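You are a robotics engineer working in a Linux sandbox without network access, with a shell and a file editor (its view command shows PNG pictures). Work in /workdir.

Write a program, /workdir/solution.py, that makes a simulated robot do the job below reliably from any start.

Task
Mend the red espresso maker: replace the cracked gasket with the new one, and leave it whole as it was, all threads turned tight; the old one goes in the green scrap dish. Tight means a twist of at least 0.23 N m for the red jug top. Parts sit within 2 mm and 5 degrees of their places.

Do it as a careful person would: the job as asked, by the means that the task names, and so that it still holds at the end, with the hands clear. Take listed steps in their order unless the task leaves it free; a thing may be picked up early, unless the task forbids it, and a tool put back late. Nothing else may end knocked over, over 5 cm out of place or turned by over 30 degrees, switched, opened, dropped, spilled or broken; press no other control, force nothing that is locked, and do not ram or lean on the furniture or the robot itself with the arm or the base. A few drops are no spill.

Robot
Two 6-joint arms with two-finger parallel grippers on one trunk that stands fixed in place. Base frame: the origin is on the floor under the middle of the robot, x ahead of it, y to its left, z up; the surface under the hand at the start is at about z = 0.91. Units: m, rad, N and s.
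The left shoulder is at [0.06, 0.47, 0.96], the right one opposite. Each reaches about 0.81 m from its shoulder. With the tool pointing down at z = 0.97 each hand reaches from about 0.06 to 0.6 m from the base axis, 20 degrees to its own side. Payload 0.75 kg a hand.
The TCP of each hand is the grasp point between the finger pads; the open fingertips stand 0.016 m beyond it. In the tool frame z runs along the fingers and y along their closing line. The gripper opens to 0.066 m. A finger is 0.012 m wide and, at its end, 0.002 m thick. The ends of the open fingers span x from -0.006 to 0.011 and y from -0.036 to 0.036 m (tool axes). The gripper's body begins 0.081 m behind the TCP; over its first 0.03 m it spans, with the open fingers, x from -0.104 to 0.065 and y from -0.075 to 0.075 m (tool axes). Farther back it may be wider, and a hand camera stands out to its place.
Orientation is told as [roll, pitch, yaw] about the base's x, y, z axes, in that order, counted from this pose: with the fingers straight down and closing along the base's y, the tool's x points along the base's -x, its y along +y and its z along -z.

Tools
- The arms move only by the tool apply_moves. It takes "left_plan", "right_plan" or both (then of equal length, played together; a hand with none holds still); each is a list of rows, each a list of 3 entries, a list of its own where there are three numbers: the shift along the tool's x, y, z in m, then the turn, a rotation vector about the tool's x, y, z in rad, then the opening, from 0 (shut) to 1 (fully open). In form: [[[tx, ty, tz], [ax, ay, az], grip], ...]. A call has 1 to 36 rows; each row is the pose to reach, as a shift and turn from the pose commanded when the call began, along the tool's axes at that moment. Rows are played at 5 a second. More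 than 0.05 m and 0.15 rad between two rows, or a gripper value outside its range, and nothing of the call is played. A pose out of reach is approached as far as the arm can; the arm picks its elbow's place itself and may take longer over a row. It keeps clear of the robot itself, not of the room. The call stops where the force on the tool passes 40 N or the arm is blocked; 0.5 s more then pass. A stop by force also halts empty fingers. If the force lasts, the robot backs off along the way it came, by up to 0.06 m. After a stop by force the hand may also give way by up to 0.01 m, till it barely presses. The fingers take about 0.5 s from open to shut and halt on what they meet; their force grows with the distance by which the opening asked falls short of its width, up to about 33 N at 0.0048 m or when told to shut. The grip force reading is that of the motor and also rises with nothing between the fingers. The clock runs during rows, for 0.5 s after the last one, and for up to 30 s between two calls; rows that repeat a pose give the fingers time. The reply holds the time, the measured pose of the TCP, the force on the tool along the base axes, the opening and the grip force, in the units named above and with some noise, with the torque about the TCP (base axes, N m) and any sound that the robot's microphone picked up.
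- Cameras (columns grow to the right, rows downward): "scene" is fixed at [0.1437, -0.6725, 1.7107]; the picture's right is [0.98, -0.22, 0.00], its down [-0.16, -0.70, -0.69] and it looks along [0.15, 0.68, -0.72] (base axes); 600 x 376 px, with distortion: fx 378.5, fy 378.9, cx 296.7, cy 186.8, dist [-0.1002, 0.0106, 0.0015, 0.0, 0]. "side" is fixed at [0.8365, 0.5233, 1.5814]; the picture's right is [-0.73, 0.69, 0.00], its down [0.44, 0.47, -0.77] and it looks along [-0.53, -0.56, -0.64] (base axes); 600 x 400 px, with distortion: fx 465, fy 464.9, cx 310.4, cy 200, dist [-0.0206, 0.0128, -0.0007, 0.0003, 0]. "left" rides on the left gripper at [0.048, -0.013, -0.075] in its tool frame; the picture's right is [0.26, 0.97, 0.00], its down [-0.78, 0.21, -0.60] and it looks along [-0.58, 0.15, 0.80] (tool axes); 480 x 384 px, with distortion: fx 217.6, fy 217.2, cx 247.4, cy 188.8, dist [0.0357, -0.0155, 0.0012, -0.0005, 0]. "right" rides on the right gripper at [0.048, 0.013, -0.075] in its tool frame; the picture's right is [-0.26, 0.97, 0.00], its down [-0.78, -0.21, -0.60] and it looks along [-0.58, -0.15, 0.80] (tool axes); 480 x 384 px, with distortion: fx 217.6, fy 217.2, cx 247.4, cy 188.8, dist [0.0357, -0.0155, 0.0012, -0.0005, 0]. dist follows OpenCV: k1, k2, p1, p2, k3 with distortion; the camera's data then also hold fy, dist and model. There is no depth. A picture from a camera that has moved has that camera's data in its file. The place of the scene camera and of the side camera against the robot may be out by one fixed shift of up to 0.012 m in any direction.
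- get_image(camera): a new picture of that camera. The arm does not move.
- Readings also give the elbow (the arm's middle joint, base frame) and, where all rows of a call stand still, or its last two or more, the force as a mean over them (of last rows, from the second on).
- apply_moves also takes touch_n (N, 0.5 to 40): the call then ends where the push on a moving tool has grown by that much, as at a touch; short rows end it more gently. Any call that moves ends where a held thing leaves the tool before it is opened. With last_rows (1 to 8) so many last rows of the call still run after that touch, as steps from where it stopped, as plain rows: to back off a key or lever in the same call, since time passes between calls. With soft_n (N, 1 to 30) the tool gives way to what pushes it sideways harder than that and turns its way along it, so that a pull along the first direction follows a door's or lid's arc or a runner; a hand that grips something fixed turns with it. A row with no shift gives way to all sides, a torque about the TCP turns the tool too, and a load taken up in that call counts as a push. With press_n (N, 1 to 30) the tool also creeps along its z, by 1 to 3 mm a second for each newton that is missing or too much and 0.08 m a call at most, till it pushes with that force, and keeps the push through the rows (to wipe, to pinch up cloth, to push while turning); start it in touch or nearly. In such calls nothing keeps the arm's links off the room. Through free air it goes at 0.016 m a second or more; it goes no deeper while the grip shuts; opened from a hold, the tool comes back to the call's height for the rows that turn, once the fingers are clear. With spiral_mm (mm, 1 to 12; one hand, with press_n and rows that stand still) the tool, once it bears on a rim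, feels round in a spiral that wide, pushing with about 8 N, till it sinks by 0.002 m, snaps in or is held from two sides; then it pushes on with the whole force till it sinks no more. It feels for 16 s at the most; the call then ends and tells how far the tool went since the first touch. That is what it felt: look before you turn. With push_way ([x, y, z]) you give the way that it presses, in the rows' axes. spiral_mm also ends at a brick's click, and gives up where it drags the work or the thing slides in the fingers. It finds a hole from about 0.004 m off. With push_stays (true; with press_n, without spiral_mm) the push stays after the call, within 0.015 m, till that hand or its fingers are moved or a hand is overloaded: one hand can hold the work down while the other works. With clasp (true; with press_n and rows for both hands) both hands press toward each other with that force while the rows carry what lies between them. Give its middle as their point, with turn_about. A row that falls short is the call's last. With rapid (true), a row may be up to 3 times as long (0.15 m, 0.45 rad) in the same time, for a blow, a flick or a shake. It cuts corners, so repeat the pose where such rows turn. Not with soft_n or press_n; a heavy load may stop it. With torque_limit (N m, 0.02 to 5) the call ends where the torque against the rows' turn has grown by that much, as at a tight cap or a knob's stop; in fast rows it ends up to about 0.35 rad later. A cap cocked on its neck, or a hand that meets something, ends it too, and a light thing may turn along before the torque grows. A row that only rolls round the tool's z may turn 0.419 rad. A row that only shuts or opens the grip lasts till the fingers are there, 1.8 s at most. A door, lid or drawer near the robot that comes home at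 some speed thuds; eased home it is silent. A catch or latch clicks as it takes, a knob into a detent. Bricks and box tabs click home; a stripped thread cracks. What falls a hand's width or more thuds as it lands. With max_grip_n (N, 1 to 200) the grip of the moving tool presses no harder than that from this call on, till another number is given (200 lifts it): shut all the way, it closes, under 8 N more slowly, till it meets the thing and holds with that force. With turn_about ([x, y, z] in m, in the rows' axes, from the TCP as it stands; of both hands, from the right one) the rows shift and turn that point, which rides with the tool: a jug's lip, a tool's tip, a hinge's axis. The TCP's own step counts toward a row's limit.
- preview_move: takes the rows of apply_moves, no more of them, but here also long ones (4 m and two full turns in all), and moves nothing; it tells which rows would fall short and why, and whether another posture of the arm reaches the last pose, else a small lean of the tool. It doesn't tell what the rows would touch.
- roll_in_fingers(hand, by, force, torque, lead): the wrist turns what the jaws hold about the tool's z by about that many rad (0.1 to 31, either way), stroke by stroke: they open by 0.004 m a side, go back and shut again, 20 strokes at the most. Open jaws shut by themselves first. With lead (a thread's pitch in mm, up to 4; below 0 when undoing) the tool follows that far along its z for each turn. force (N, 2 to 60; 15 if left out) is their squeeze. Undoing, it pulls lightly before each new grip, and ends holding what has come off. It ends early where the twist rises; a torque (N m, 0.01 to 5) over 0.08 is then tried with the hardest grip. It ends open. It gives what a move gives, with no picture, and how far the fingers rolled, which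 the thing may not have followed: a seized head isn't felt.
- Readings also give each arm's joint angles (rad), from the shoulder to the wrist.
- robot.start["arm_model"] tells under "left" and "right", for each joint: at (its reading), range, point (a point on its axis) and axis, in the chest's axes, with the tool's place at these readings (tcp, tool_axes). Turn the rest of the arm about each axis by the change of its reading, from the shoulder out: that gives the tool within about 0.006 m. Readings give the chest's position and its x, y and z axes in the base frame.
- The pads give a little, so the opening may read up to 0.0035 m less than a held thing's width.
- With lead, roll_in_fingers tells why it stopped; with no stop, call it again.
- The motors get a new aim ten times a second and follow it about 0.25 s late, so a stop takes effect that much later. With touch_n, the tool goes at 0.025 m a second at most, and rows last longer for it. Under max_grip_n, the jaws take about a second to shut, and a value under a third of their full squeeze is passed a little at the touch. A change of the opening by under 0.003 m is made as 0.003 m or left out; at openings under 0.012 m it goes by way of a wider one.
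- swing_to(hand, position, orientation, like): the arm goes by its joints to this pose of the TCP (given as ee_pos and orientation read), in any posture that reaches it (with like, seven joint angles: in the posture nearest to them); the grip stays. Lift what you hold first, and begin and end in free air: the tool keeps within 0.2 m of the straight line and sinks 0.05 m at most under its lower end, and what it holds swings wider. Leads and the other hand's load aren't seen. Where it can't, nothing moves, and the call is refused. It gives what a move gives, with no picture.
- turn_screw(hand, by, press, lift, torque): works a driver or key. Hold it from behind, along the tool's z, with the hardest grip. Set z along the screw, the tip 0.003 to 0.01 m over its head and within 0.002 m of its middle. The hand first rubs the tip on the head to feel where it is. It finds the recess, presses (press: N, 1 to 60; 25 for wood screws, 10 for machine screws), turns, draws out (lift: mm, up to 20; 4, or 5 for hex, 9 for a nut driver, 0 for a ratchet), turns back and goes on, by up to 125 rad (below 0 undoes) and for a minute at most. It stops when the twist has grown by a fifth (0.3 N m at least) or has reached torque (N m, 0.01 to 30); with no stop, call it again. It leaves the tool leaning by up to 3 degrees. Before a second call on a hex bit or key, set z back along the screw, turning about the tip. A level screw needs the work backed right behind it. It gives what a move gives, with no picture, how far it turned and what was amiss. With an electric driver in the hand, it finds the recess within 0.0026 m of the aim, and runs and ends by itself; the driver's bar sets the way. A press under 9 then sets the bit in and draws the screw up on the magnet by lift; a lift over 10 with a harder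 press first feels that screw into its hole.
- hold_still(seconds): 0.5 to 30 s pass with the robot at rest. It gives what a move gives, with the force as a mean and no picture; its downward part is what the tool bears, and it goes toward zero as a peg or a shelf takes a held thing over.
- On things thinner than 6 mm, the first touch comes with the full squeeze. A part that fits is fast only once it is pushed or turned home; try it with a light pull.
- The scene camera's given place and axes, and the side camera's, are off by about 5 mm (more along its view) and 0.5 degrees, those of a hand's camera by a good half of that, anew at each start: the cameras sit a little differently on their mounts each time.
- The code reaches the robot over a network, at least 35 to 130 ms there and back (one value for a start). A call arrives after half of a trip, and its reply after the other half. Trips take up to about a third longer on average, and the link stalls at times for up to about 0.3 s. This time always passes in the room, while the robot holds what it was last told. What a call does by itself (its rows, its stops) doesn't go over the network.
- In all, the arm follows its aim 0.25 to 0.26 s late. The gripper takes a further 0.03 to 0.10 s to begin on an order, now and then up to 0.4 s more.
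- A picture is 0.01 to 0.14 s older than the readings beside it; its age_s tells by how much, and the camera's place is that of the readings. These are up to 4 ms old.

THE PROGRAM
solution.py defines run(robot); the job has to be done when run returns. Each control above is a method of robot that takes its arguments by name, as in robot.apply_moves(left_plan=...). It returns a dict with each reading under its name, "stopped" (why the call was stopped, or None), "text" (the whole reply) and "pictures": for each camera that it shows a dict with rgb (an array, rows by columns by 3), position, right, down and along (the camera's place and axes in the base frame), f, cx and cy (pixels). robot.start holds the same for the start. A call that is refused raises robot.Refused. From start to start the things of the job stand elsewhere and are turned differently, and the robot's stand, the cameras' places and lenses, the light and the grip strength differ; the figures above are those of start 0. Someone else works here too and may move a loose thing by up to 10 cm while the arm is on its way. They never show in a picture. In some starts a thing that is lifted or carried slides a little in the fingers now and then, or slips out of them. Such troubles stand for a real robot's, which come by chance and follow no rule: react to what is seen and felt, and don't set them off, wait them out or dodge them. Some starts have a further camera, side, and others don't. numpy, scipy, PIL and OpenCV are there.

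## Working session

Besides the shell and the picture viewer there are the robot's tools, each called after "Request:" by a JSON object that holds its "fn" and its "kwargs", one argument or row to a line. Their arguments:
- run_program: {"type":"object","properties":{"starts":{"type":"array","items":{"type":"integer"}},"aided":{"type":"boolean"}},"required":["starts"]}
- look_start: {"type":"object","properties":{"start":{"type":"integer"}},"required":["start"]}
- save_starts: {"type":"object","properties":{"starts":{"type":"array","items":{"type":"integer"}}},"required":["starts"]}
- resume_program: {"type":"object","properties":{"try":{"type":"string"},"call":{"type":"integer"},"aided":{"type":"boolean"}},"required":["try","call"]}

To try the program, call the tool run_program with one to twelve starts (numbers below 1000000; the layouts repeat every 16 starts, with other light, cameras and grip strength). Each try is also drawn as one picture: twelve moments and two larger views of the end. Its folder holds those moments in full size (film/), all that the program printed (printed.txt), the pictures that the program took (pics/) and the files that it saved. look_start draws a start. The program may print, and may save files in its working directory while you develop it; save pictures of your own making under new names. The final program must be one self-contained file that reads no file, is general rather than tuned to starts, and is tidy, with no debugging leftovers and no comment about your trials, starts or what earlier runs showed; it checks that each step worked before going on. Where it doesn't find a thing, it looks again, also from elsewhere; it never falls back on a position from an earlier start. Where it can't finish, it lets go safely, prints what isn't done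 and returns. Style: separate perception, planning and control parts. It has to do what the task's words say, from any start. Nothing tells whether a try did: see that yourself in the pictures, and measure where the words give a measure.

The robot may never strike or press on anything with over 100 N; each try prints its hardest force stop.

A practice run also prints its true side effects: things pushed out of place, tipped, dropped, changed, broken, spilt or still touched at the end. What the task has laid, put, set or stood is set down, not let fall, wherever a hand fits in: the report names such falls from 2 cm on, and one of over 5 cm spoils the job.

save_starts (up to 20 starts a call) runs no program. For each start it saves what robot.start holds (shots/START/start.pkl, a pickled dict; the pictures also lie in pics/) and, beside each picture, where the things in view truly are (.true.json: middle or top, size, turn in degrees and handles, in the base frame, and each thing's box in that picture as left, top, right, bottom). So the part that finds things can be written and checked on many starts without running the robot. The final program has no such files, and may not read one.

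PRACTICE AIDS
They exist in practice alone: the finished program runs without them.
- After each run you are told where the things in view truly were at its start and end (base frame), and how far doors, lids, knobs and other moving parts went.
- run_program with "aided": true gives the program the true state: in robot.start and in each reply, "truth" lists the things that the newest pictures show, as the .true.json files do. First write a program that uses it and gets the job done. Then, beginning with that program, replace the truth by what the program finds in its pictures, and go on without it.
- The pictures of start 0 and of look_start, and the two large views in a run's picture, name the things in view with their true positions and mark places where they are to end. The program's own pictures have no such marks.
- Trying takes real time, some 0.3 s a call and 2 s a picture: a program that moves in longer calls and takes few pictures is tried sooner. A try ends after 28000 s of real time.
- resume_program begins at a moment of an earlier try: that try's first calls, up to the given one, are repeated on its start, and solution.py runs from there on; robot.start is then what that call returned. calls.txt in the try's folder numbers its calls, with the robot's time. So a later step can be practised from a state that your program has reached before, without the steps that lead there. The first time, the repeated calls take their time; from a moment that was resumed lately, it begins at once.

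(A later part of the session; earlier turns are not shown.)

```bash
cd /workdir; ls; wc -l src/*.py dev/*.py; cat src/a_geometry.py src/b_counter.py
```

```text
dev
pics
runs
shots
solution.py
src
start0
  114 src/a_geometry.py
  293 src/b_counter.py
  148 src/c_things.py
  243 src/d_arm.py
   41 dev/base.py
   36 dev/common.py
   27 dev/e1.py
   24 dev/e2.py
   61 dev/e3.py
   33 dev/e4.py
   25 dev/e5.py
   41 dev/e6.py
   68 dev/e7.py
   49 dev/e8.py
   66 dev/e9.py
    9 dev/h1.py
   21 dev/hook.py
   24 dev/k1.py
    7 dev/k2.py
   35 dev/kin.py
    3 dev/lib.py
  164 dev/loc.py
   14 dev/mont.py
   39 dev/sp.py
   17 dev/t1.py
   19 dev/t2.py
   16 dev/t3.py
   17 dev/t4.py
   21 dev/t5.py
   31 dev/t6.py
    9 dev/t7.py
   67 dev/t8.py
   31 dev/views.py
 1813 total
import math

import cv2
import numpy as np
from scipy.ndimage import map_coordinates
from scipy.optimize import least_squares
from scipy.spatial.transform import Rotation

HANDS = ("left", "right")
UP = np.array([0.0, 0.0, 1.0])
COUNTER = 0.91
FULL_OPENING = 0.066
TOOL_DOWN = np.diag([-1.0, 1.0, -1.0])


class Trouble(Exception):
    """A step did not work and could not be made good."""


# ----------------------------------------------------------------------------
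# Geometry
# ----------------------------------------------------------------------------

def turn(vector):
    return cv2.Rodrigues(np.asarray(vector, float))[0]


def turn_of(matrix):
    return Rotation.from_matrix(matrix).as_rotvec()


def squared_up(matrix):
    u, _, vt = np.linalg.svd(matrix)
    return u @ vt


def unit(vector):
    return vector / np.maximum(np.linalg.norm(vector, axis=-1, keepdims=True), 1e-12)


def norm(vector):
    return float(np.linalg.norm(vector))


def wrapped(angle):
    return (angle + math.pi) % (2 * math.pi) - math.pi


def heading(angle):
    return np.array([math.cos(angle), math.sin(angle), 0.0])


def bearing(vector):
    return math.atan2(vector[1], vector[0])


def tool_axes(roll, pitch, yaw):
    return Rotation.from_euler("xyz", [roll, pitch, yaw]).as_matrix() @ TOOL_DOWN


def circle(radius, height, count=72):
    angle = np.linspace(0, 2 * math.pi, count, endpoint=False)
    return np.c_[radius * np.cos(angle), radius * np.sin(angle), np.full(count, height)]


def disc(radius):
    return cv2.getStructuringElement(cv2.MORPH_ELLIPSE, (2 * radius + 1, 2 * radius + 1))


class Pose:
    """A place p and axes R (as columns)."""

    def __init__(self, p, R=None):
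        self.p = np.array(p, float)
        self.R = np.eye(3) if R is None else np.array(R, float)

    def __matmul__(self, other):
        return Pose(self.p + self.R @ other.p, self.R @ other.R)

    def inverse(self):
        return Pose(-self.R.T @ self.p, self.R.T)

    def outward(self, points):
        return np.asarray(points) @ self.R.T + self.p

    def inward(self, points):
        return (np.asarray(points) - self.p) @ self.R

    def shifted(self, shift):
        return Pose(self.p + shift, self.R)

    def nudged(self, step):
        return Pose(self.p + step[:3], turn(step[3:]) @ self.R)

    def step_to(self, other):
        return np.r_[other.p - self.p, turn_of(other.R @ self.R.T)]

    def swung(self, centre, vector):
        r = turn(vector)
        return Pose(centre + r @ (self.p - centre), r @ self.R)

    @property
    def yaw(self):
        return bearing(self.R[:, 0])

    @property
    def tilt(self):
        return math.acos(min(1.0, self.R[2, 2]))


def upright(x, y, height=0.0, yaw=0.0):
    return Pose([x, y, COUNTER + height], turn(UP * yaw))


# ----------------------------------------------------------------------------
# Perception: pictures, and where they were taken from
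# ----------------------------------------------------------------------------

MAP_ORIGIN = np.array([0.22, -0.50])
MAP_SHAPE = (1140, 660)
MAP_STEP = 0.001
MAP_X, MAP_Y = np.meshgrid((MAP_ORIGIN[0] + MAP_STEP * np.arange(MAP_SHAPE[1])).astype(np.float32),
                           (MAP_ORIGIN[1] + MAP_STEP * np.arange(MAP_SHAPE[0])).astype(np.float32))


class View:
    """A picture with its lens and the best known pose of its camera."""

    def __init__(self, camera, picture):
        self.camera = camera
        self.rgb = np.asarray(picture["rgb"])[..., :3]
        self.height, self.width = self.rgb.shape[:2]
        self.focal = (float(picture["f"]), float(picture.get("fy", picture["f"])))
        self.centre = (float(picture["cx"]), float(picture["cy"]))
        self.distortion = [float(k) for k in picture.get("dist", [0] * 5)]
        self.told = Pose(picture["position"],
                         squared_up(np.array([picture["right"], picture["down"], picture["along"]]).T))
        self.pose = self.told
        self.located = False
        self.smooth = cv2.GaussianBlur(self.rgb.astype(np.float32), (0, 0), 0.6)
        self.light = self.smooth.mean(2)
        self.level, self.tint = self._counter_colour()
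        self.colour = self.smooth / (self.level * np.exp(self.tint))

    def _counter_colour(self):
        """Brightness and colour cast, taken from the bare counter."""
        spots = np.stack([MAP_X[200:1050:4, 80:430:4], MAP_Y[200:1050:4, 80:430:4]], -1).reshape(-1, 2)
        spots = np.c_[spots, np.full(len(spots), COUNTER)]
        pixels = self.project(spots)[self.shows(spots)].astype(int)
        rgb = self.smooth[pixels[:, 1], pixels[:, 0]] if len(pixels) > 50 else self.smooth[::4, ::4].reshape(-1, 3)
        light = rgb.mean(1) + 1
        cast = np.log((rgb + 1) / light[:, None])
        bare = (light > 0.6 * np.percentile(light, 85)) & (np.abs(cast).max(1) < 0.3)
        if bare.sum() < 20:
            bare[:] = True
        return float(np.median(light[bare])), np.median(cast[bare], 0).astype(np.float32)

    def pixels(self, local):
        depth = np.maximum(local[..., 2], 1e-4)
        x = np.clip(local[..., 0] / depth, -1.7, 1.7)
        y = np.clip(local[..., 1] / depth, -1.7, 1.7)
        k1, k2, p1, p2, k3 = self.distortion
        r2 = x * x + y * y
        gain = 1 + r2 * (k1 + r2 * (k2 + r2 * k3))
        u = x * gain + 2 * p1 * x * y + p2 * (r2 + 2 * x * x)
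        v = y * gain + p1 * (r2 + 2 * y * y) + 2 * p2 * x * y
        return np.stack([u * self.focal[0] + self.centre[0], v * self.focal[1] + self.centre[1]], -1)

    def project(self, points):
        return self.pixels(self.pose.inward(points))

    def inside(self, pixels, margin=2):
        return ((pixels[..., 0] > margin) & (pixels[..., 0] < self.width - 1 - margin)
                & (pixels[..., 1] > margin) & (pixels[..., 1] < self.height - 1 - margin))

    def shows(self, points):
        local = self.pose.inward(points)
        return (np.hypot(local[..., 0], local[..., 1]) < 1.6 * local[..., 2]) & self.inside(self.pixels(local))

    def rays(self, pixels):
        pixels = np.asarray(pixels, float)
        lens = np.array([[self.focal[0], 0, self.centre[0]], [0, self.focal[1], self.centre[1]], [0, 0, 1]])
        flat = cv2.undistortPoints(pixels.reshape(-1, 1, 2), lens, np.array(self.distortion)).reshape(pixels.shape)
        return np.concatenate([flat, np.ones(flat.shape[:-1] + (1,))], -1) @ self.pose.R.T

    def at_height(self, pixels, height):
        rays = self.rays(pixels)
        return self.pose.p + rays * ((COUNTER + height - self.pose.p[2]) / rays[..., 2:])

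    def sample(self, image, points):
        pixels = self.project(points)
        return map_coordinates(image, [pixels[..., 1], pixels[..., 0]], order=1, mode="nearest")

    def bare_counter(self):
        """Mask of what has the counter's colour, its small speckles included."""
        colour = cv2.GaussianBlur(self.colour, (0, 0), 0.8) + 0.06
        light = colour.mean(2)
        tinted = np.abs(np.log(colour / light[..., None])).max(2) > 0.17
        dark = light < 0.5
        large = cv2.morphologyEx((tinted | dark).astype(np.uint8), cv2.MORPH_OPEN, disc(5))
        bright = cv2.morphologyEx((tinted & ~dark).astype(np.uint8), cv2.MORPH_OPEN, disc(1))
        return ((cv2.dilate(large, disc(3)) | cv2.dilate(bright, disc(2))) == 0).astype(np.uint8)

    def speckles(self, blur=1.0):
        """The counter's pattern as seen from straight above: pattern, where it is valid, size of a pixel there."""
        p, R = self.pose.p.astype(np.float32), self.pose.R.astype(np.float32)
        x, y, drop = MAP_X - p[0], MAP_Y - p[1], np.float32(max(p[2] - COUNTER, 0.005))
        local = np.stack([x * R[0, k] + y * R[1, k] - drop * R[2, k] for k in range(3)], -1)
        pixels = self.pixels(local)
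        u, v = np.ascontiguousarray(pixels[..., 0]), np.ascontiguousarray(pixels[..., 1])
        depth = np.maximum(local[..., 2], 1e-3)
        size = np.sqrt(depth ** 3 / drop) / self.focal[0] * ((x * x + y * y) / drop ** 2 + 1) ** 0.125
        valid = (self.inside(pixels) & (np.hypot(local[..., 0], local[..., 1]) < 1.6 * local[..., 2]) & (size < 0.006)
                 & (cv2.remap(self.bare_counter(), u, v, cv2.INTER_NEAREST) > 0)).astype(np.float32)
        grey = cv2.remap(np.log(self.light + 0.1 * self.level), u, v, cv2.INTER_CUBIC)
        ground = cv2.GaussianBlur(grey * valid, (0, 0), 6) / (cv2.GaussianBlur(valid, (0, 0), 6) + 1e-3)
        return cv2.GaussianBlur((grey - ground) * valid, (0, 0), blur) * valid, valid, size


def match_speckles(known, seen, reach, half=16, stride=16, least=0.55):
    """Finds patches of one top view in another; gives their places on the counter in both."""
    side, rim = 2 * half + 1, half + reach
    usable = ((cv2.blur(seen[1], (side, side)) > 0.85) & (cv2.blur(known[1], (side, side)) > 0.6)
              & (cv2.blur(seen[0] ** 2, (side, side)) > 0.015 ** 2))
    pairs = []
    for y, x in np.argwhere(usable[rim:-rim:stride, rim:-rim:stride]) * stride + rim:
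        score = cv2.matchTemplate(known[0][y - rim:y + rim + 1, x - rim:x + rim + 1],
                                  seen[0][y - half:y + half + 1, x - half:x + half + 1], cv2.TM_CCOEFF_NORMED)
        _, best, _, (i, j) = cv2.minMaxLoc(score)
        if best > least and 0 < i < 2 * reach and 0 < j < 2 * reach:
            dx = 0.5 * (score[j, i + 1] - score[j, i - 1]) / (2 * best - score[j, i + 1] - score[j, i - 1] + 1e-9)
            dy = 0.5 * (score[j + 1, i] - score[j - 1, i]) / (2 * best - score[j + 1, i] - score[j - 1, i] + 1e-9)
            pairs.append((x + i - reach + dx, y + j - reach + dy, x, y))
    pairs = np.array(pairs).reshape(-1, 4)
    return MAP_ORIGIN + MAP_STEP * pairs[:, :2], MAP_ORIGIN + MAP_STEP * pairs[:, 2:]


def consistent(first, second, tolerance):
    """Keeps the matches that fit one plane."""
    if len(first) >= 10:
        found, keep = cv2.findHomography(second * 1000, first * 1000, cv2.RANSAC, tolerance * 1000, maxIters=3000)
        if found is not None and keep.sum() >= 10:
            return first[keep.ravel() > 0], second[keep.ravel() > 0]
    return first[:0], second[:0]


def on_counter(places):
    return np.c_[places, np.full(len(places), COUNTER)]


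def counter_hits(pose, local_rays):
    rays = local_rays @ pose.R.T
    return pose.p[:2] + rays[:, :2] * ((COUNTER - pose.p[2]) / rays[:, 2:])


class CounterMap:
    """A picture of the counter's speckles, made in this run, against which each camera is located."""

    WIDE = ((45, 22, 0.004, 1.5), (10, 18, 0.002, 1.2), (4, 16, 0.0012, 1.0))
    NARROW = ((12, 16, 0.002, 1.0), (4, 14, 0.001, 0.8))

    def __init__(self):
        self.views = []
        self._clear()

    def _clear(self):
        self.total = np.zeros(MAP_SHAPE, np.float32)
        self.weight = np.zeros(MAP_SHAPE, np.float32)

    def _paint(self, view):
        pattern, valid, size = view.speckles(0.7)
        weight = cv2.erode(valid, disc(2)) / (np.maximum(size, 0.0009) * 1000) ** 4
        self.total += pattern * weight
        self.weight += weight
        self.picture = (self.total / (self.weight + 1e-9), (self.weight > 0).astype(np.float32))

    def _repaint(self):
        self._clear()
        for view in self.views:
            self._paint(view)

    def add(self, view):
        view.located = True
        self.views.append(view)
        self._paint(view)

    def locate(self, view, wide=False):
        """Corrects the view's pose; tells whether that worked."""
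        guess = view.pose
        for stages in ([self.WIDE] if wide else [self.NARROW, self.WIDE]):
            for reach, half, tolerance, blur in stages:
                known, seen = match_speckles(self.picture, view.speckles(blur), reach, half, half - 2)
                tried = len(known)
                known, seen = consistent(known, seen, tolerance)
                if not len(known):
                    break
                rays = view.pose.inward(on_counter(seen))
                fit = least_squares(
                    lambda step: np.r_[(counter_hits(guess.nudged(step), rays) - known).ravel() / (0.4 * tolerance),
                                       step / np.repeat([0.015, 0.06], 3)],
                    guess.step_to(view.pose), loss="soft_l1", x_scale=np.repeat([0.01, 0.03], 3))
                view.pose = guess.nudged(fit.x)
            view.matches = len(known)
            if len(known) >= max(25, 0.45 * tried) and norm(view.pose.p - guess.p) < 0.05:
                view.located = True
                return True
            view.pose = guess
        return False

    def adjust(self):
        """Adjusts the poses of all the map's views together, which also levels the map."""
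        views = self.views
        tops = [view.speckles() for view in views]
        links = []
        for i in range(len(views)):
            for j in range(i):
                first, second = consistent(*match_speckles(tops[i], tops[j], 5, 16, 24, 0.6), 0.0012)
                if len(first):
                    column, row = ((second - MAP_ORIGIN) / MAP_STEP).round().astype(int).T
                    spread = 0.0001 + 0.15 * np.hypot(tops[i][2][row, column], tops[j][2][row, column])
                    links.append((i, j, views[i].pose.inward(on_counter(first)),
                                  views[j].pose.inward(on_counter(second)), spread[:, None]))
        trust = np.array([np.repeat([0.012, 0.06] if view.camera in HANDS else [0.008, 0.01], 3) for view in views])

        def misfit(steps):
            steps = steps.reshape(-1, 6)
            poses = [view.told.nudged(step) for view, step in zip(views, steps)]
            parts = [(steps / trust).ravel()]
            for i, j, first, second, spread in links:
                size = ((poses[i].p[2] + poses[j].p[2] - 2 * COUNTER)
                        / (views[i].pose.p[2] + views[j].pose.p[2] - 2 * COUNTER))
                parts.append(((counter_hits(poses[i], first) - counter_hits(poses[j], second)) / spread / size).ravel())
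            return np.concatenate(parts)

        fit = least_squares(misfit, np.concatenate([view.told.step_to(view.pose) for view in views]),
                            loss="soft_l1", x_scale=np.tile(np.repeat([0.01, 0.03], 3), len(views)), max_nfev=12)
        for view, step in zip(views, fit.x.reshape(-1, 6)):
            view.pose = view.told.nudged(step)
        self._repaint()

    def rescale(self, centre, factor):
        for view in self.views:
            view.pose = Pose(centre + factor * (view.pose.p - centre), view.pose.R)
        self._repaint()


def strongest_fall(image, pixels, normals, reach, gap=1.0):
    """Along each normal, the place where the image falls most: offset, size of the fall, values before and after."""
    offsets = np.arange(-reach - gap, reach + gap + 0.01, 0.25)
    line = pixels[:, None] + offsets[None, :, None] * normals[:, None]
    values = map_coordinates(image, [line[..., 1], line[..., 0]], order=1, mode="nearest")
    span = int(round(8 * gap))
    fall = values[:, :-span] - values[:, span:]
    offsets = offsets[span // 2:-span // 2]
    best = (fall * (1 - 0.4 * (offsets / reach) ** 2)).argmax(1)
    rows = np.arange(len(pixels))
    peak = fall[rows, best]
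    weight = np.maximum(fall - 0.6 * peak[:, None], 0) * (np.abs(offsets - offsets[best][:, None]) < 1.6)
    found = (weight * offsets).sum(1) / (weight.sum(1) + 1e-9)
    return found, peak, values[rows, best], values[rows, best + span]


# Straight edges of a finger in tool axes, y counted outward from its tip's inner face: from, to, samples.
FINGER_EDGES = (((0.00937, 0.00045, 0.01717), (0.01621, 0.01637, -0.018), np.linspace(0.08, 1, 16)),
                ((-0.00052, 0.0, 0.01604), (0.00937, 0.00045, 0.01717), np.linspace(0.2, 0.8, 5)),
                ((-0.02361, 0.00634, -0.048), (-0.00052, 0.0, 0.01604), np.linspace(0, 0.93, 16)))


def fit_mount(nominal, views):
    """The hand camera's true pose in tool axes, from the fingers' outlines in its own pictures."""
    def outline(view):
        points, ways, sides = [], [], []
        for side in (-1, 1):
            for first, last, shares in FINGER_EDGES:
                first, last = ((np.array(end) + [0, view.opening / 2, 0]) * [1, side, 1] for end in (first, last))
                points += [first + share * (last - first) for share in shares]
                ways += [unit(last - first)] * len(shares)
                sides += [side] * len(shares)
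        return np.array(points), np.array(ways), np.array(sides)[:, None]

    step = np.zeros(6)
    for reach in (25, 25, 12, 6, 4, 3):
        mount, marks = nominal.nudged(step), []
        for view in views:
            points, ways, sides = outline(view)
            pixels = view.pixels(mount.inward(points))
            along = unit(view.pixels(mount.inward(points + 1e-4 * ways)) - pixels)
            normals = np.c_[along[:, 1], -along[:, 0]] * sides
            light = view.colour.max(2)
            offset = strongest_fall(-np.log(light + 0.15), pixels, normals, reach)[0]
            pixels = pixels + offset[:, None] * normals
            offset, _, inner, outer = strongest_fall(-light, pixels, normals, 1.5)
            good = view.inside(pixels, 3) & (outer < 1.5 * inner - 0.08)
            marks.append((view, points[good], (pixels + offset[:, None] * normals)[good], normals[good]))

        def misfit(step):
            mount = nominal.nudged(step)
            parts = [((view.pixels(mount.inward(points)) - pixels) * normals).sum(1) / 0.5
                     for view, points, pixels, normals in marks]
            return np.concatenate(parts + [step / np.repeat([0.003, 0.004], 3)])

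        fit = least_squares(misfit, step, loss="cauchy", f_scale=max(1.5, reach / 4), x_scale=0.003)
        step = fit.x
    good = int((np.abs(fit.fun[:-6]) < 1.5).sum())
    return nominal.nudged(step) if good >= 30 * len(views) else None
```

```bash
cd /workdir; cat src/c_things.py src/d_arm.py
```

```text
# ----------------------------------------------------------------------------
# Perception: the things of the job
# ----------------------------------------------------------------------------

# The espresso maker's measures. The jug's frame lies where the boiler's foot is while the two are screwed together,
# with x toward the handle.
RED_PROFILE = [(0.0293 + 0.0077 * share, 0.0705 + 0.0605 * share) for share in np.linspace(0, 1, 13)] + [
    (0.0260, 0.1358), (0.0150, 0.1398)]
LID_HEIGHT, LID_RADIUS = 0.131, 0.037
KNOB_HEIGHT, KNOB_RADIUS = 0.1525, 0.008
HANDLE_LINE = np.array([[0.044, 0, 0.122], [0.050, 0, 0.122], [0.056, 0, 0.120], [0.061, 0, 0.115],
                        [0.063, 0, 0.108], [0.063, 0, 0.100], [0.063, 0, 0.092], [0.063, 0, 0.084]])
SPOUT_LINE = np.array([[-0.039, 0, 0.128], [-0.042, 0, 0.128], [-0.044, 0, 0.129], [-0.039, 0, 0.123]])


def redness(view):
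    colour = view.colour
    return (colour[..., 0] - colour[..., 1:].max(2)) / (colour.sum(2) + 0.25)


def blobs(mask, least):
    """The connected parts of a mask with so many pixels or more, the largest first."""
    count, labels, stats, _ = cv2.connectedComponentsWithStats(mask.astype(np.uint8))
    order = sorted(range(1, count), key=lambda k: -stats[k, cv2.CC_STAT_AREA])
    return [labels == k for k in order if stats[k, cv2.CC_STAT_AREA] >= least]


def pixels_of(mask):
    return np.argwhere(mask)[:, ::-1].astype(float)


def in_work_area(place):
    return 0.2 < place[0] < 0.72 and -0.5 < place[1] < 0.62


def silhouette(view, pose, profile):
    """Outline of a convex turned shape: its points in the shape's frame, their pixels and outward normals."""
    points = np.vstack([circle(radius, height, 96) for radius, height in profile])
    local = view.pose.inward(pose.outward(points))
    if local[:, 2].min() < 0.01:
        return points[:0], np.zeros((0, 2)), np.zeros((0, 2))
    flat = (local[:, :2] / local[:, 2:] * 200).astype(np.float32)
    corners = points[cv2.convexHull(flat, returnPoints=False).ravel()]
    corners = np.vstack([corners, corners[:1]])
    way = np.r_[0, np.cumsum(np.linalg.norm(np.diff(view.project(pose.outward(corners)), axis=0), axis=1))]
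    marks = np.linspace(0, way[-1], 110, endpoint=False)
    points = np.stack([np.interp(marks, way, corners[:, k]) for k in range(3)], 1)
    pixels = view.project(pose.outward(points))
    along = unit(np.roll(pixels, -1, 0) - np.roll(pixels, 1, 0))
    normals = np.c_[along[:, 1], -along[:, 0]]
    return points, pixels, normals * np.sign(((pixels - pixels.mean(0)) * normals).sum())


def fit_edges(views, guess, spread, find_edges, reaches, free_size=False):
    """Fits a thing's pose to edges. find_edges(view, pose, size, reach) gives model points, the pixels where their
    edges were found, the edges' normals and how many were sought. Gives pose, size and the share that fits."""
    spread = np.r_[np.maximum(spread, 1e-6), 0.03 if free_size else 1e-6]
    step, share = np.zeros(7), 0.0
    for reach in reaches:
        pose = guess.nudged(step[:6])
        marks = [(view,) + find_edges(view, pose, 1 + step[6], reach) for view in views]

        def misfit(scaled):
            step = scaled * spread
            pose = guess.nudged(step[:6])
            parts = [((view.project(pose.outward(points * (1 + step[6]))) - pixels) * normals).sum(1) / 0.6
                     for view, points, pixels, normals, _ in marks]
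            return np.concatenate(parts + [scaled])

        if sum(len(mark[1]) for mark in marks) < 12:
            return guess, 1.0, 0.0
        fit = least_squares(misfit, step / spread, loss="cauchy", f_scale=max(1.0, reach / 3), max_nfev=20)
        step = fit.x * spread
        share = (np.abs(fit.fun[:-7]) < 2.0).sum() / max(1, sum(mark[4] for mark in marks))
    return guess.nudged(step[:6]), 1 + step[6], float(share)


def jug_edges(view, pose, size, reach):
    points, pixels, normals = silhouette(view, pose, np.array(RED_PROFILE) * size)
    if not len(points):
        return points, pixels, normals, 0
    offset, fall, inner, outer = strongest_fall(redness(view), pixels, normals, reach, 1.5)
    pixels = pixels + offset[:, None] * normals
    beyond = pixels + 2.5 * normals
    hidden = map_coordinates(view.colour.max(2), beyond.T[::-1], order=1, mode="nearest") < 0.4
    sought = view.inside(pixels, 3) & ~hidden
    good = sought & (fall > 0.06) & (outer < 0.6 * inner)
    return points[good] / size, pixels[good], normals[good], max(int(sought.sum()), 40)


def spot_jug(view, lift=0.0):
    """Rough place of the upright jug from the red patch in one picture, or None."""
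    mask = cv2.morphologyEx((redness(view) > 0.17).astype(np.uint8), cv2.MORPH_CLOSE, disc(2))
    for blob in blobs(mask, 40)[:3]:
        middle = pixels_of(blob).mean(0)
        if view.rays(middle)[2] * (COUNTER + 0.108 + lift - view.pose.p[2]) <= 0:
            continue
        place = view.at_height(middle, 0.108 + lift)
        if in_work_area(place):
            pose = upright(place[0], place[1], lift)
            outline = silhouette(view, pose, RED_PROFILE)[1]
            if len(outline) and 0.25 < blob.sum() / cv2.contourArea(outline.astype(np.float32)) < 1.8:
                return pose
    return None


def handle_yaw(views, pose):
    """The turn of the jug about its own axis that best puts its handle on dark and its spout on red."""
    angles = np.radians(np.arange(0, 360, 2.0))
    score = np.zeros(len(angles))
    across = np.array([[0, -0.003, 0], [0, 0, 0], [0, 0.003, 0]])
    handle = (HANDLE_LINE[:, None] + across).reshape(-1, 3)
    for view in views:
        body = np.zeros(view.light.shape, np.uint8)
        outline = silhouette(view, pose, RED_PROFILE)[1]
        if not len(outline):
            continue
        cv2.fillConvexPoly(body, outline.round().astype(np.int32), 1)
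        red = np.clip(redness(view) / 0.2, 0, 1)
        dark = np.clip((0.65 - view.colour.max(2)) / 0.3, 0, 1) * (1 - red)
        fingers = finger_mask(view)
        for k, angle in enumerate(angles):
            turned = pose @ Pose([0, 0, 0], turn(UP * angle))
            for line, image, weight in ((handle, dark, 1.0), (SPOUT_LINE, red, 0.6)):
                points = turned.outward(line)
                over = view.sample(body, points) > 0
                behind = np.linalg.norm(points - view.pose.p, axis=1) > norm(pose.outward([0, 0, 0.11]) - view.pose.p)
                told = view.shows(points) & ~(view.sample(fingers, points) > 0) & ~(over & (behind | (image is red)))
                score[k] += weight * ((view.sample(image, points) - 0.5) * told).mean()
    score = np.convolve(np.r_[score[-2:], score, score[:2]], np.ones(5) / 5, "valid")
    return pose @ Pose([0, 0, 0], turn(UP * angles[score.argmax()]))


def finger_mask(view):
    """Where a hand's own fingers may stand in its picture."""
    mask = np.zeros(view.light.shape, np.uint8)
    if view.camera in HANDS:
        corners = np.array([[0.0105, 0.0, 0.018], [-0.0015, -0.0005, 0.017], [-0.0285, 0.007, -0.060],
                            [0.0175, 0.0165, -0.018], [0.0245, 0.001, -0.035], [0.0245, 0.030, -0.035],
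                            [0.0245, 0.003, -0.060], [0.0245, 0.030, -0.060]])
        for side in (-1, 1):
            local = view.mount.inward((corners + [0, view.opening / 2, 0]) * [1, side, 1])
            flat = local[:, :2] / np.maximum(local[:, 2:], 0.005) * view.focal + view.centre
            cv2.fillConvexPoly(mask, cv2.convexHull(flat.round().astype(np.int32)), 1)
        mask = cv2.dilate(mask, disc(2))
    return mask


# ----------------------------------------------------------------------------
# Planning: the arms' kinematics
# ----------------------------------------------------------------------------

JOINTS = [0, 1, 3, 4, 5, 6]


class Chain:
    """An arm's kinematics, from the model that the robot gives."""

    def __init__(self, start, hand):
        model = start["arm_model"][hand]
        chest = Pose(start["chest position"], squared_up(np.array(start["chest axes"]).T))
        self.zero = np.array(model["at"])[JOINTS]
        self.axes = unit(np.array(model["axis"])[JOINTS]) @ chest.R.T
        self.points = chest.outward(np.array(model["point"])[JOINTS])
        self.tool = chest @ Pose(model["tcp"], squared_up(np.array(model["tool_axes"]).T))
        self.limits = np.array(model["range"])[JOINTS]
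        self.shoulder = self.points[1]

    def links(self, q):
        """The tool's pose, and each joint's axis and a point on it."""
        R, shift, axes, points = np.eye(3), np.zeros(3), [], []
        for axis, point, angle in zip(self.axes, self.points, q - self.zero):
            axes.append(R @ axis)
            points.append(R @ point + shift)
            r = turn(axis * angle)
            shift = shift + R @ (point - r @ point)
            R = R @ r
        return Pose(shift, R) @ self.tool, np.array(axes), np.array(points)

    def pose(self, q):
        return self.links(q)[0]

    def jacobian(self, q):
        pose, axes, points = self.links(q)
        return pose, np.vstack([np.cross(axes, pose.p - points).T, axes.T])

    def solve(self, goal, q):
        """Joint angles near q for a pose, and by how much they miss it."""
        q, weight = np.array(q, float), np.repeat([1.0, 0.2], 3)
        for _ in range(60):
            pose, jacobian = self.jacobian(q)
            miss, jacobian = pose.step_to(goal) * weight, jacobian * weight[:, None]
            if norm(miss) < 2e-6:
                break
            step = np.linalg.solve(jacobian.T @ jacobian + 2e-5 * np.eye(6), jacobian.T @ miss)
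            q = np.clip(q + step * min(1, 0.3 / (np.abs(step).max() + 1e-12)), self.limits[:, 0], self.limits[:, 1])
        return q, norm(miss)

    def load(self, q):
        """The lever of the arm's own weight at each joint, roughly, in m."""
        pose, axes, points = self.links(q)
        masses = ((1, (points[1] + points[2]) / 2, 0.25), (2, points[3], 0.3), (4, pose.outward([0, 0, -0.11]), 0.45))
        lever = np.zeros(6)
        for last, centre, share in masses:
            lever[:last + 1] -= share * np.cross(axes[:last + 1], centre - points[:last + 1])[:, 2]
        return lever


# ----------------------------------------------------------------------------
# Control: one arm
# ----------------------------------------------------------------------------

class Link:
    """The robot, with its latest readings."""

    def __init__(self, robot):
        self.robot = robot
        self.readings = robot.start

    def call(self, name, **arguments):
        reply = getattr(self.robot, name)(**arguments)
        if "left_ee_pos" in reply:
            self.readings = reply
        return reply

    def view(self, camera):
        return View(camera, self.call("get_image", camera=camera)["pictures"][camera])


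class Arm:
    """Moves a hand to true poses. The joints' zero errors are learned from located pictures, and the friction's
    dead band is made up for in the commands."""

    def __init__(self, link, hand, counter):
        self.link, self.hand, self.counter = link, hand, counter
        start = link.robot.start
        self.chain = Chain(start, hand)
        self.nominal_mount = self.chain.tool.inverse() @ View(hand, start["pictures"][hand]).told
        self.mount = self.nominal_mount
        self.forget()
        self.command = self.read_q()
        self.grip = min(1.0, self.opening / FULL_OPENING)
        self.goal = None

    # What is known about the arm

    def reading(self, name):
        return self.link.readings[f"{self.hand}_{name}"]

    @property
    def opening(self):
        return float(self.reading("opening"))

    def read_q(self):
        return np.array(self.reading("joint angles"))[JOINTS]

    def forget(self):
        self.errors = np.zeros(9)
        self.doubt = np.diag(np.r_[0.02, 0.02, 0.03, 0.06, 0.04, 0.04, 0.008, 0.008, 0.004] ** 2)
        self.learned_at = None

    def pose_at(self, q):
        return self.chain.pose(q + self.errors[:6]).shifted(self.errors[6:])

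    @property
    def pose(self):
        return self.pose_at(self.read_q())

    def q_for(self, goal, near=None):
        near = self.read_q() if near is None else near
        q, miss = self.chain.solve(goal.shifted(-self.errors[6:]), near + self.errors[:6])
        return q - self.errors[:6], miss

    def learn(self, view):
        """Kalman step on the joints' zero errors and the arm's place in the map."""
        if self.learned_at is not None:
            moved = np.minimum(np.abs(view.q - self.learned_at), 0.3) + 0.01
            self.doubt = self.doubt + np.diag(np.r_[moved * 0.02 ** 2, [moved.max() * 0.001 ** 2] * 3])
        self.learned_at = view.q
        seen = view.pose @ self.mount.inverse()
        before = self.errors
        for _ in range(2):
            jacobian = np.c_[self.chain.jacobian(view.q + self.errors[:6])[1], np.eye(6)[:, :3]]
            miss = self.pose_at(view.q).step_to(seen) + jacobian @ (self.errors - before)
            noise = np.diag(np.repeat([0.0002, 0.001], 3) ** 2)
            gain = self.doubt @ jacobian.T @ np.linalg.inv(jacobian @ self.doubt @ jacobian.T + noise)
            self.errors = before + gain @ miss
        self.doubt = (np.eye(9) - gain @ jacobian) @ self.doubt

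    def look(self):
        """A picture from this hand, located on the counter if that can be done."""
        view = self.link.view(self.hand)
        view.q, view.opening, view.mount = self.read_q(), self.opening, self.mount
        view.pose = self.pose @ self.mount
        if self.counter.locate(view, wide=self.learned_at is None):
            self.learn(view)
        return view

    # Moves

    def sag_and_band(self, q):
        lever = self.chain.load(q)
        sag = lever * [0, 0.07, 0.04, 0, 0, 0]
        band = np.array([0.003, 0.004, 0.004, 0.004, 0.005, 0.005]) + np.abs(lever) * [0, 0.055, 0.04, 0, 0, 0]
        return sag, band

    def _rows(self, commands, grip):
        base = self.chain.pose(self.command).inverse()
        steps = [base @ self.chain.pose(q) for q in commands]
        return [[step.p.tolist(), turn_of(step.R).tolist(), float(grip)] for step in steps]

    def play(self, commands, grip=None, **options):
        """Sends joint commands as rows; tells why the call was stopped, if it was."""
        self.grip = self.grip if grip is None else grip
        for first in range(0, len(commands), 36):
            part = commands[first:first + 36]
            reply = self.link.call("apply_moves", **{f"{self.hand}_plan": self._rows(part, self.grip)}, **options)
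            self.command = part[-1]
            if reply["stopped"]:
                self.command = self.read_q()
                return reply["stopped"]
        return None

    def _spaced(self, commands, stride=0.04, twist=0.12):
        """The commands with more put between them where a row would be too long."""
        spaced, last = [], self.command
        for q in commands:
            step = self.chain.pose(last).step_to(self.chain.pose(q))
            count = max(1, math.ceil(max(norm(step[:3]) / stride, norm(step[3:]) / twist, np.abs(q - last).max() / 0.3)))
            spaced += [last + (q - last) * k / count for k in range(1, count + 1)]
            last = q
        return spaced

    def _led(self, path):
        """Commands that bring the joints along a path in spite of sag and friction."""
        commands, at = [], self.read_q()
        for q in path:
            sag, band = self.sag_and_band(q)
            commands.append(q - sag + band * np.clip((q - at) / 0.003, -1, 1))
            at = np.where(np.abs(q - at) > 0.003, q, at)
        return commands

    def line(self, goal, stride=0.025, twist=0.1):
        """Joint path along a straight line to a pose."""
        here, q, path = self.pose, self.read_q(), []
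        step = here.step_to(goal)
        count = max(1, math.ceil(max(norm(step[:3]) / stride, norm(step[3:]) / twist)))
        for k in range(1, count + 1):
            q, miss = self.q_for(here.nudged(step * k / count), q)
            if miss > 0.002:
                raise Trouble(f"the {self.hand} arm does not reach")
            path.append(q)
        return path

    def move(self, goal, stride=0.025, twist=0.1, grip=None, **options):
        self.goal = goal
        commands = self._spaced(self._led(self.line(goal, stride, twist)))
        return self.play(commands + commands[-1:], grip, **options)

    def swing(self, q):
        """Goes by the joints to these angles; this also fixes the commanded pose anew."""
        command = self._led([q])[0]
        pose = self.chain.pose(command)
        orientation = Rotation.from_matrix(pose.R @ TOOL_DOWN).as_euler("xyz")
        self.link.call("swing_to", hand=self.hand, position=pose.p.tolist(), orientation=orientation.tolist(),
                       like=np.insert(command, 2, 0.0).tolist())
        self.command = command

    def relax(self, grip=None, rows=1, **options):
        """Commands the place where the arm is, so that it neither creeps nor pushes."""
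        q = self.read_q()
        return self.play(self._spaced([q - self.sag_and_band(q)[0]]) + [q - self.sag_and_band(q)[0]] * (rows - 1), grip, **options)

    def settle(self, goal, tolerance=0.0007, lean=0.01, tries=10):
        """Fine positioning in free air by the joint readings."""
        last, last_way = None, np.zeros(6)
        for _ in range(tries):
            miss = self.pose.step_to(goal)
            if norm(miss[:3]) < tolerance and norm(miss[3:]) < lean:
                return True
            q, now = self.q_for(goal)[0], self.read_q()
            short = q - now
            sag, band = self.sag_and_band(q)
            way = np.sign(short) * (np.abs(short) > 0.0013)
            stuck = np.zeros(6) if last is None else (way == last_way) & (np.abs(now - last) < 0.001)
            push = np.maximum((self.command + short - q + sag) * way + 0.12 * band * stuck, 0.55 * band)
            self.play(self._spaced([np.where(way != 0, q, now) - sag + way * np.minimum(push, 1.6 * band + 0.01)]))
            last, last_way = now, way
        return False
```

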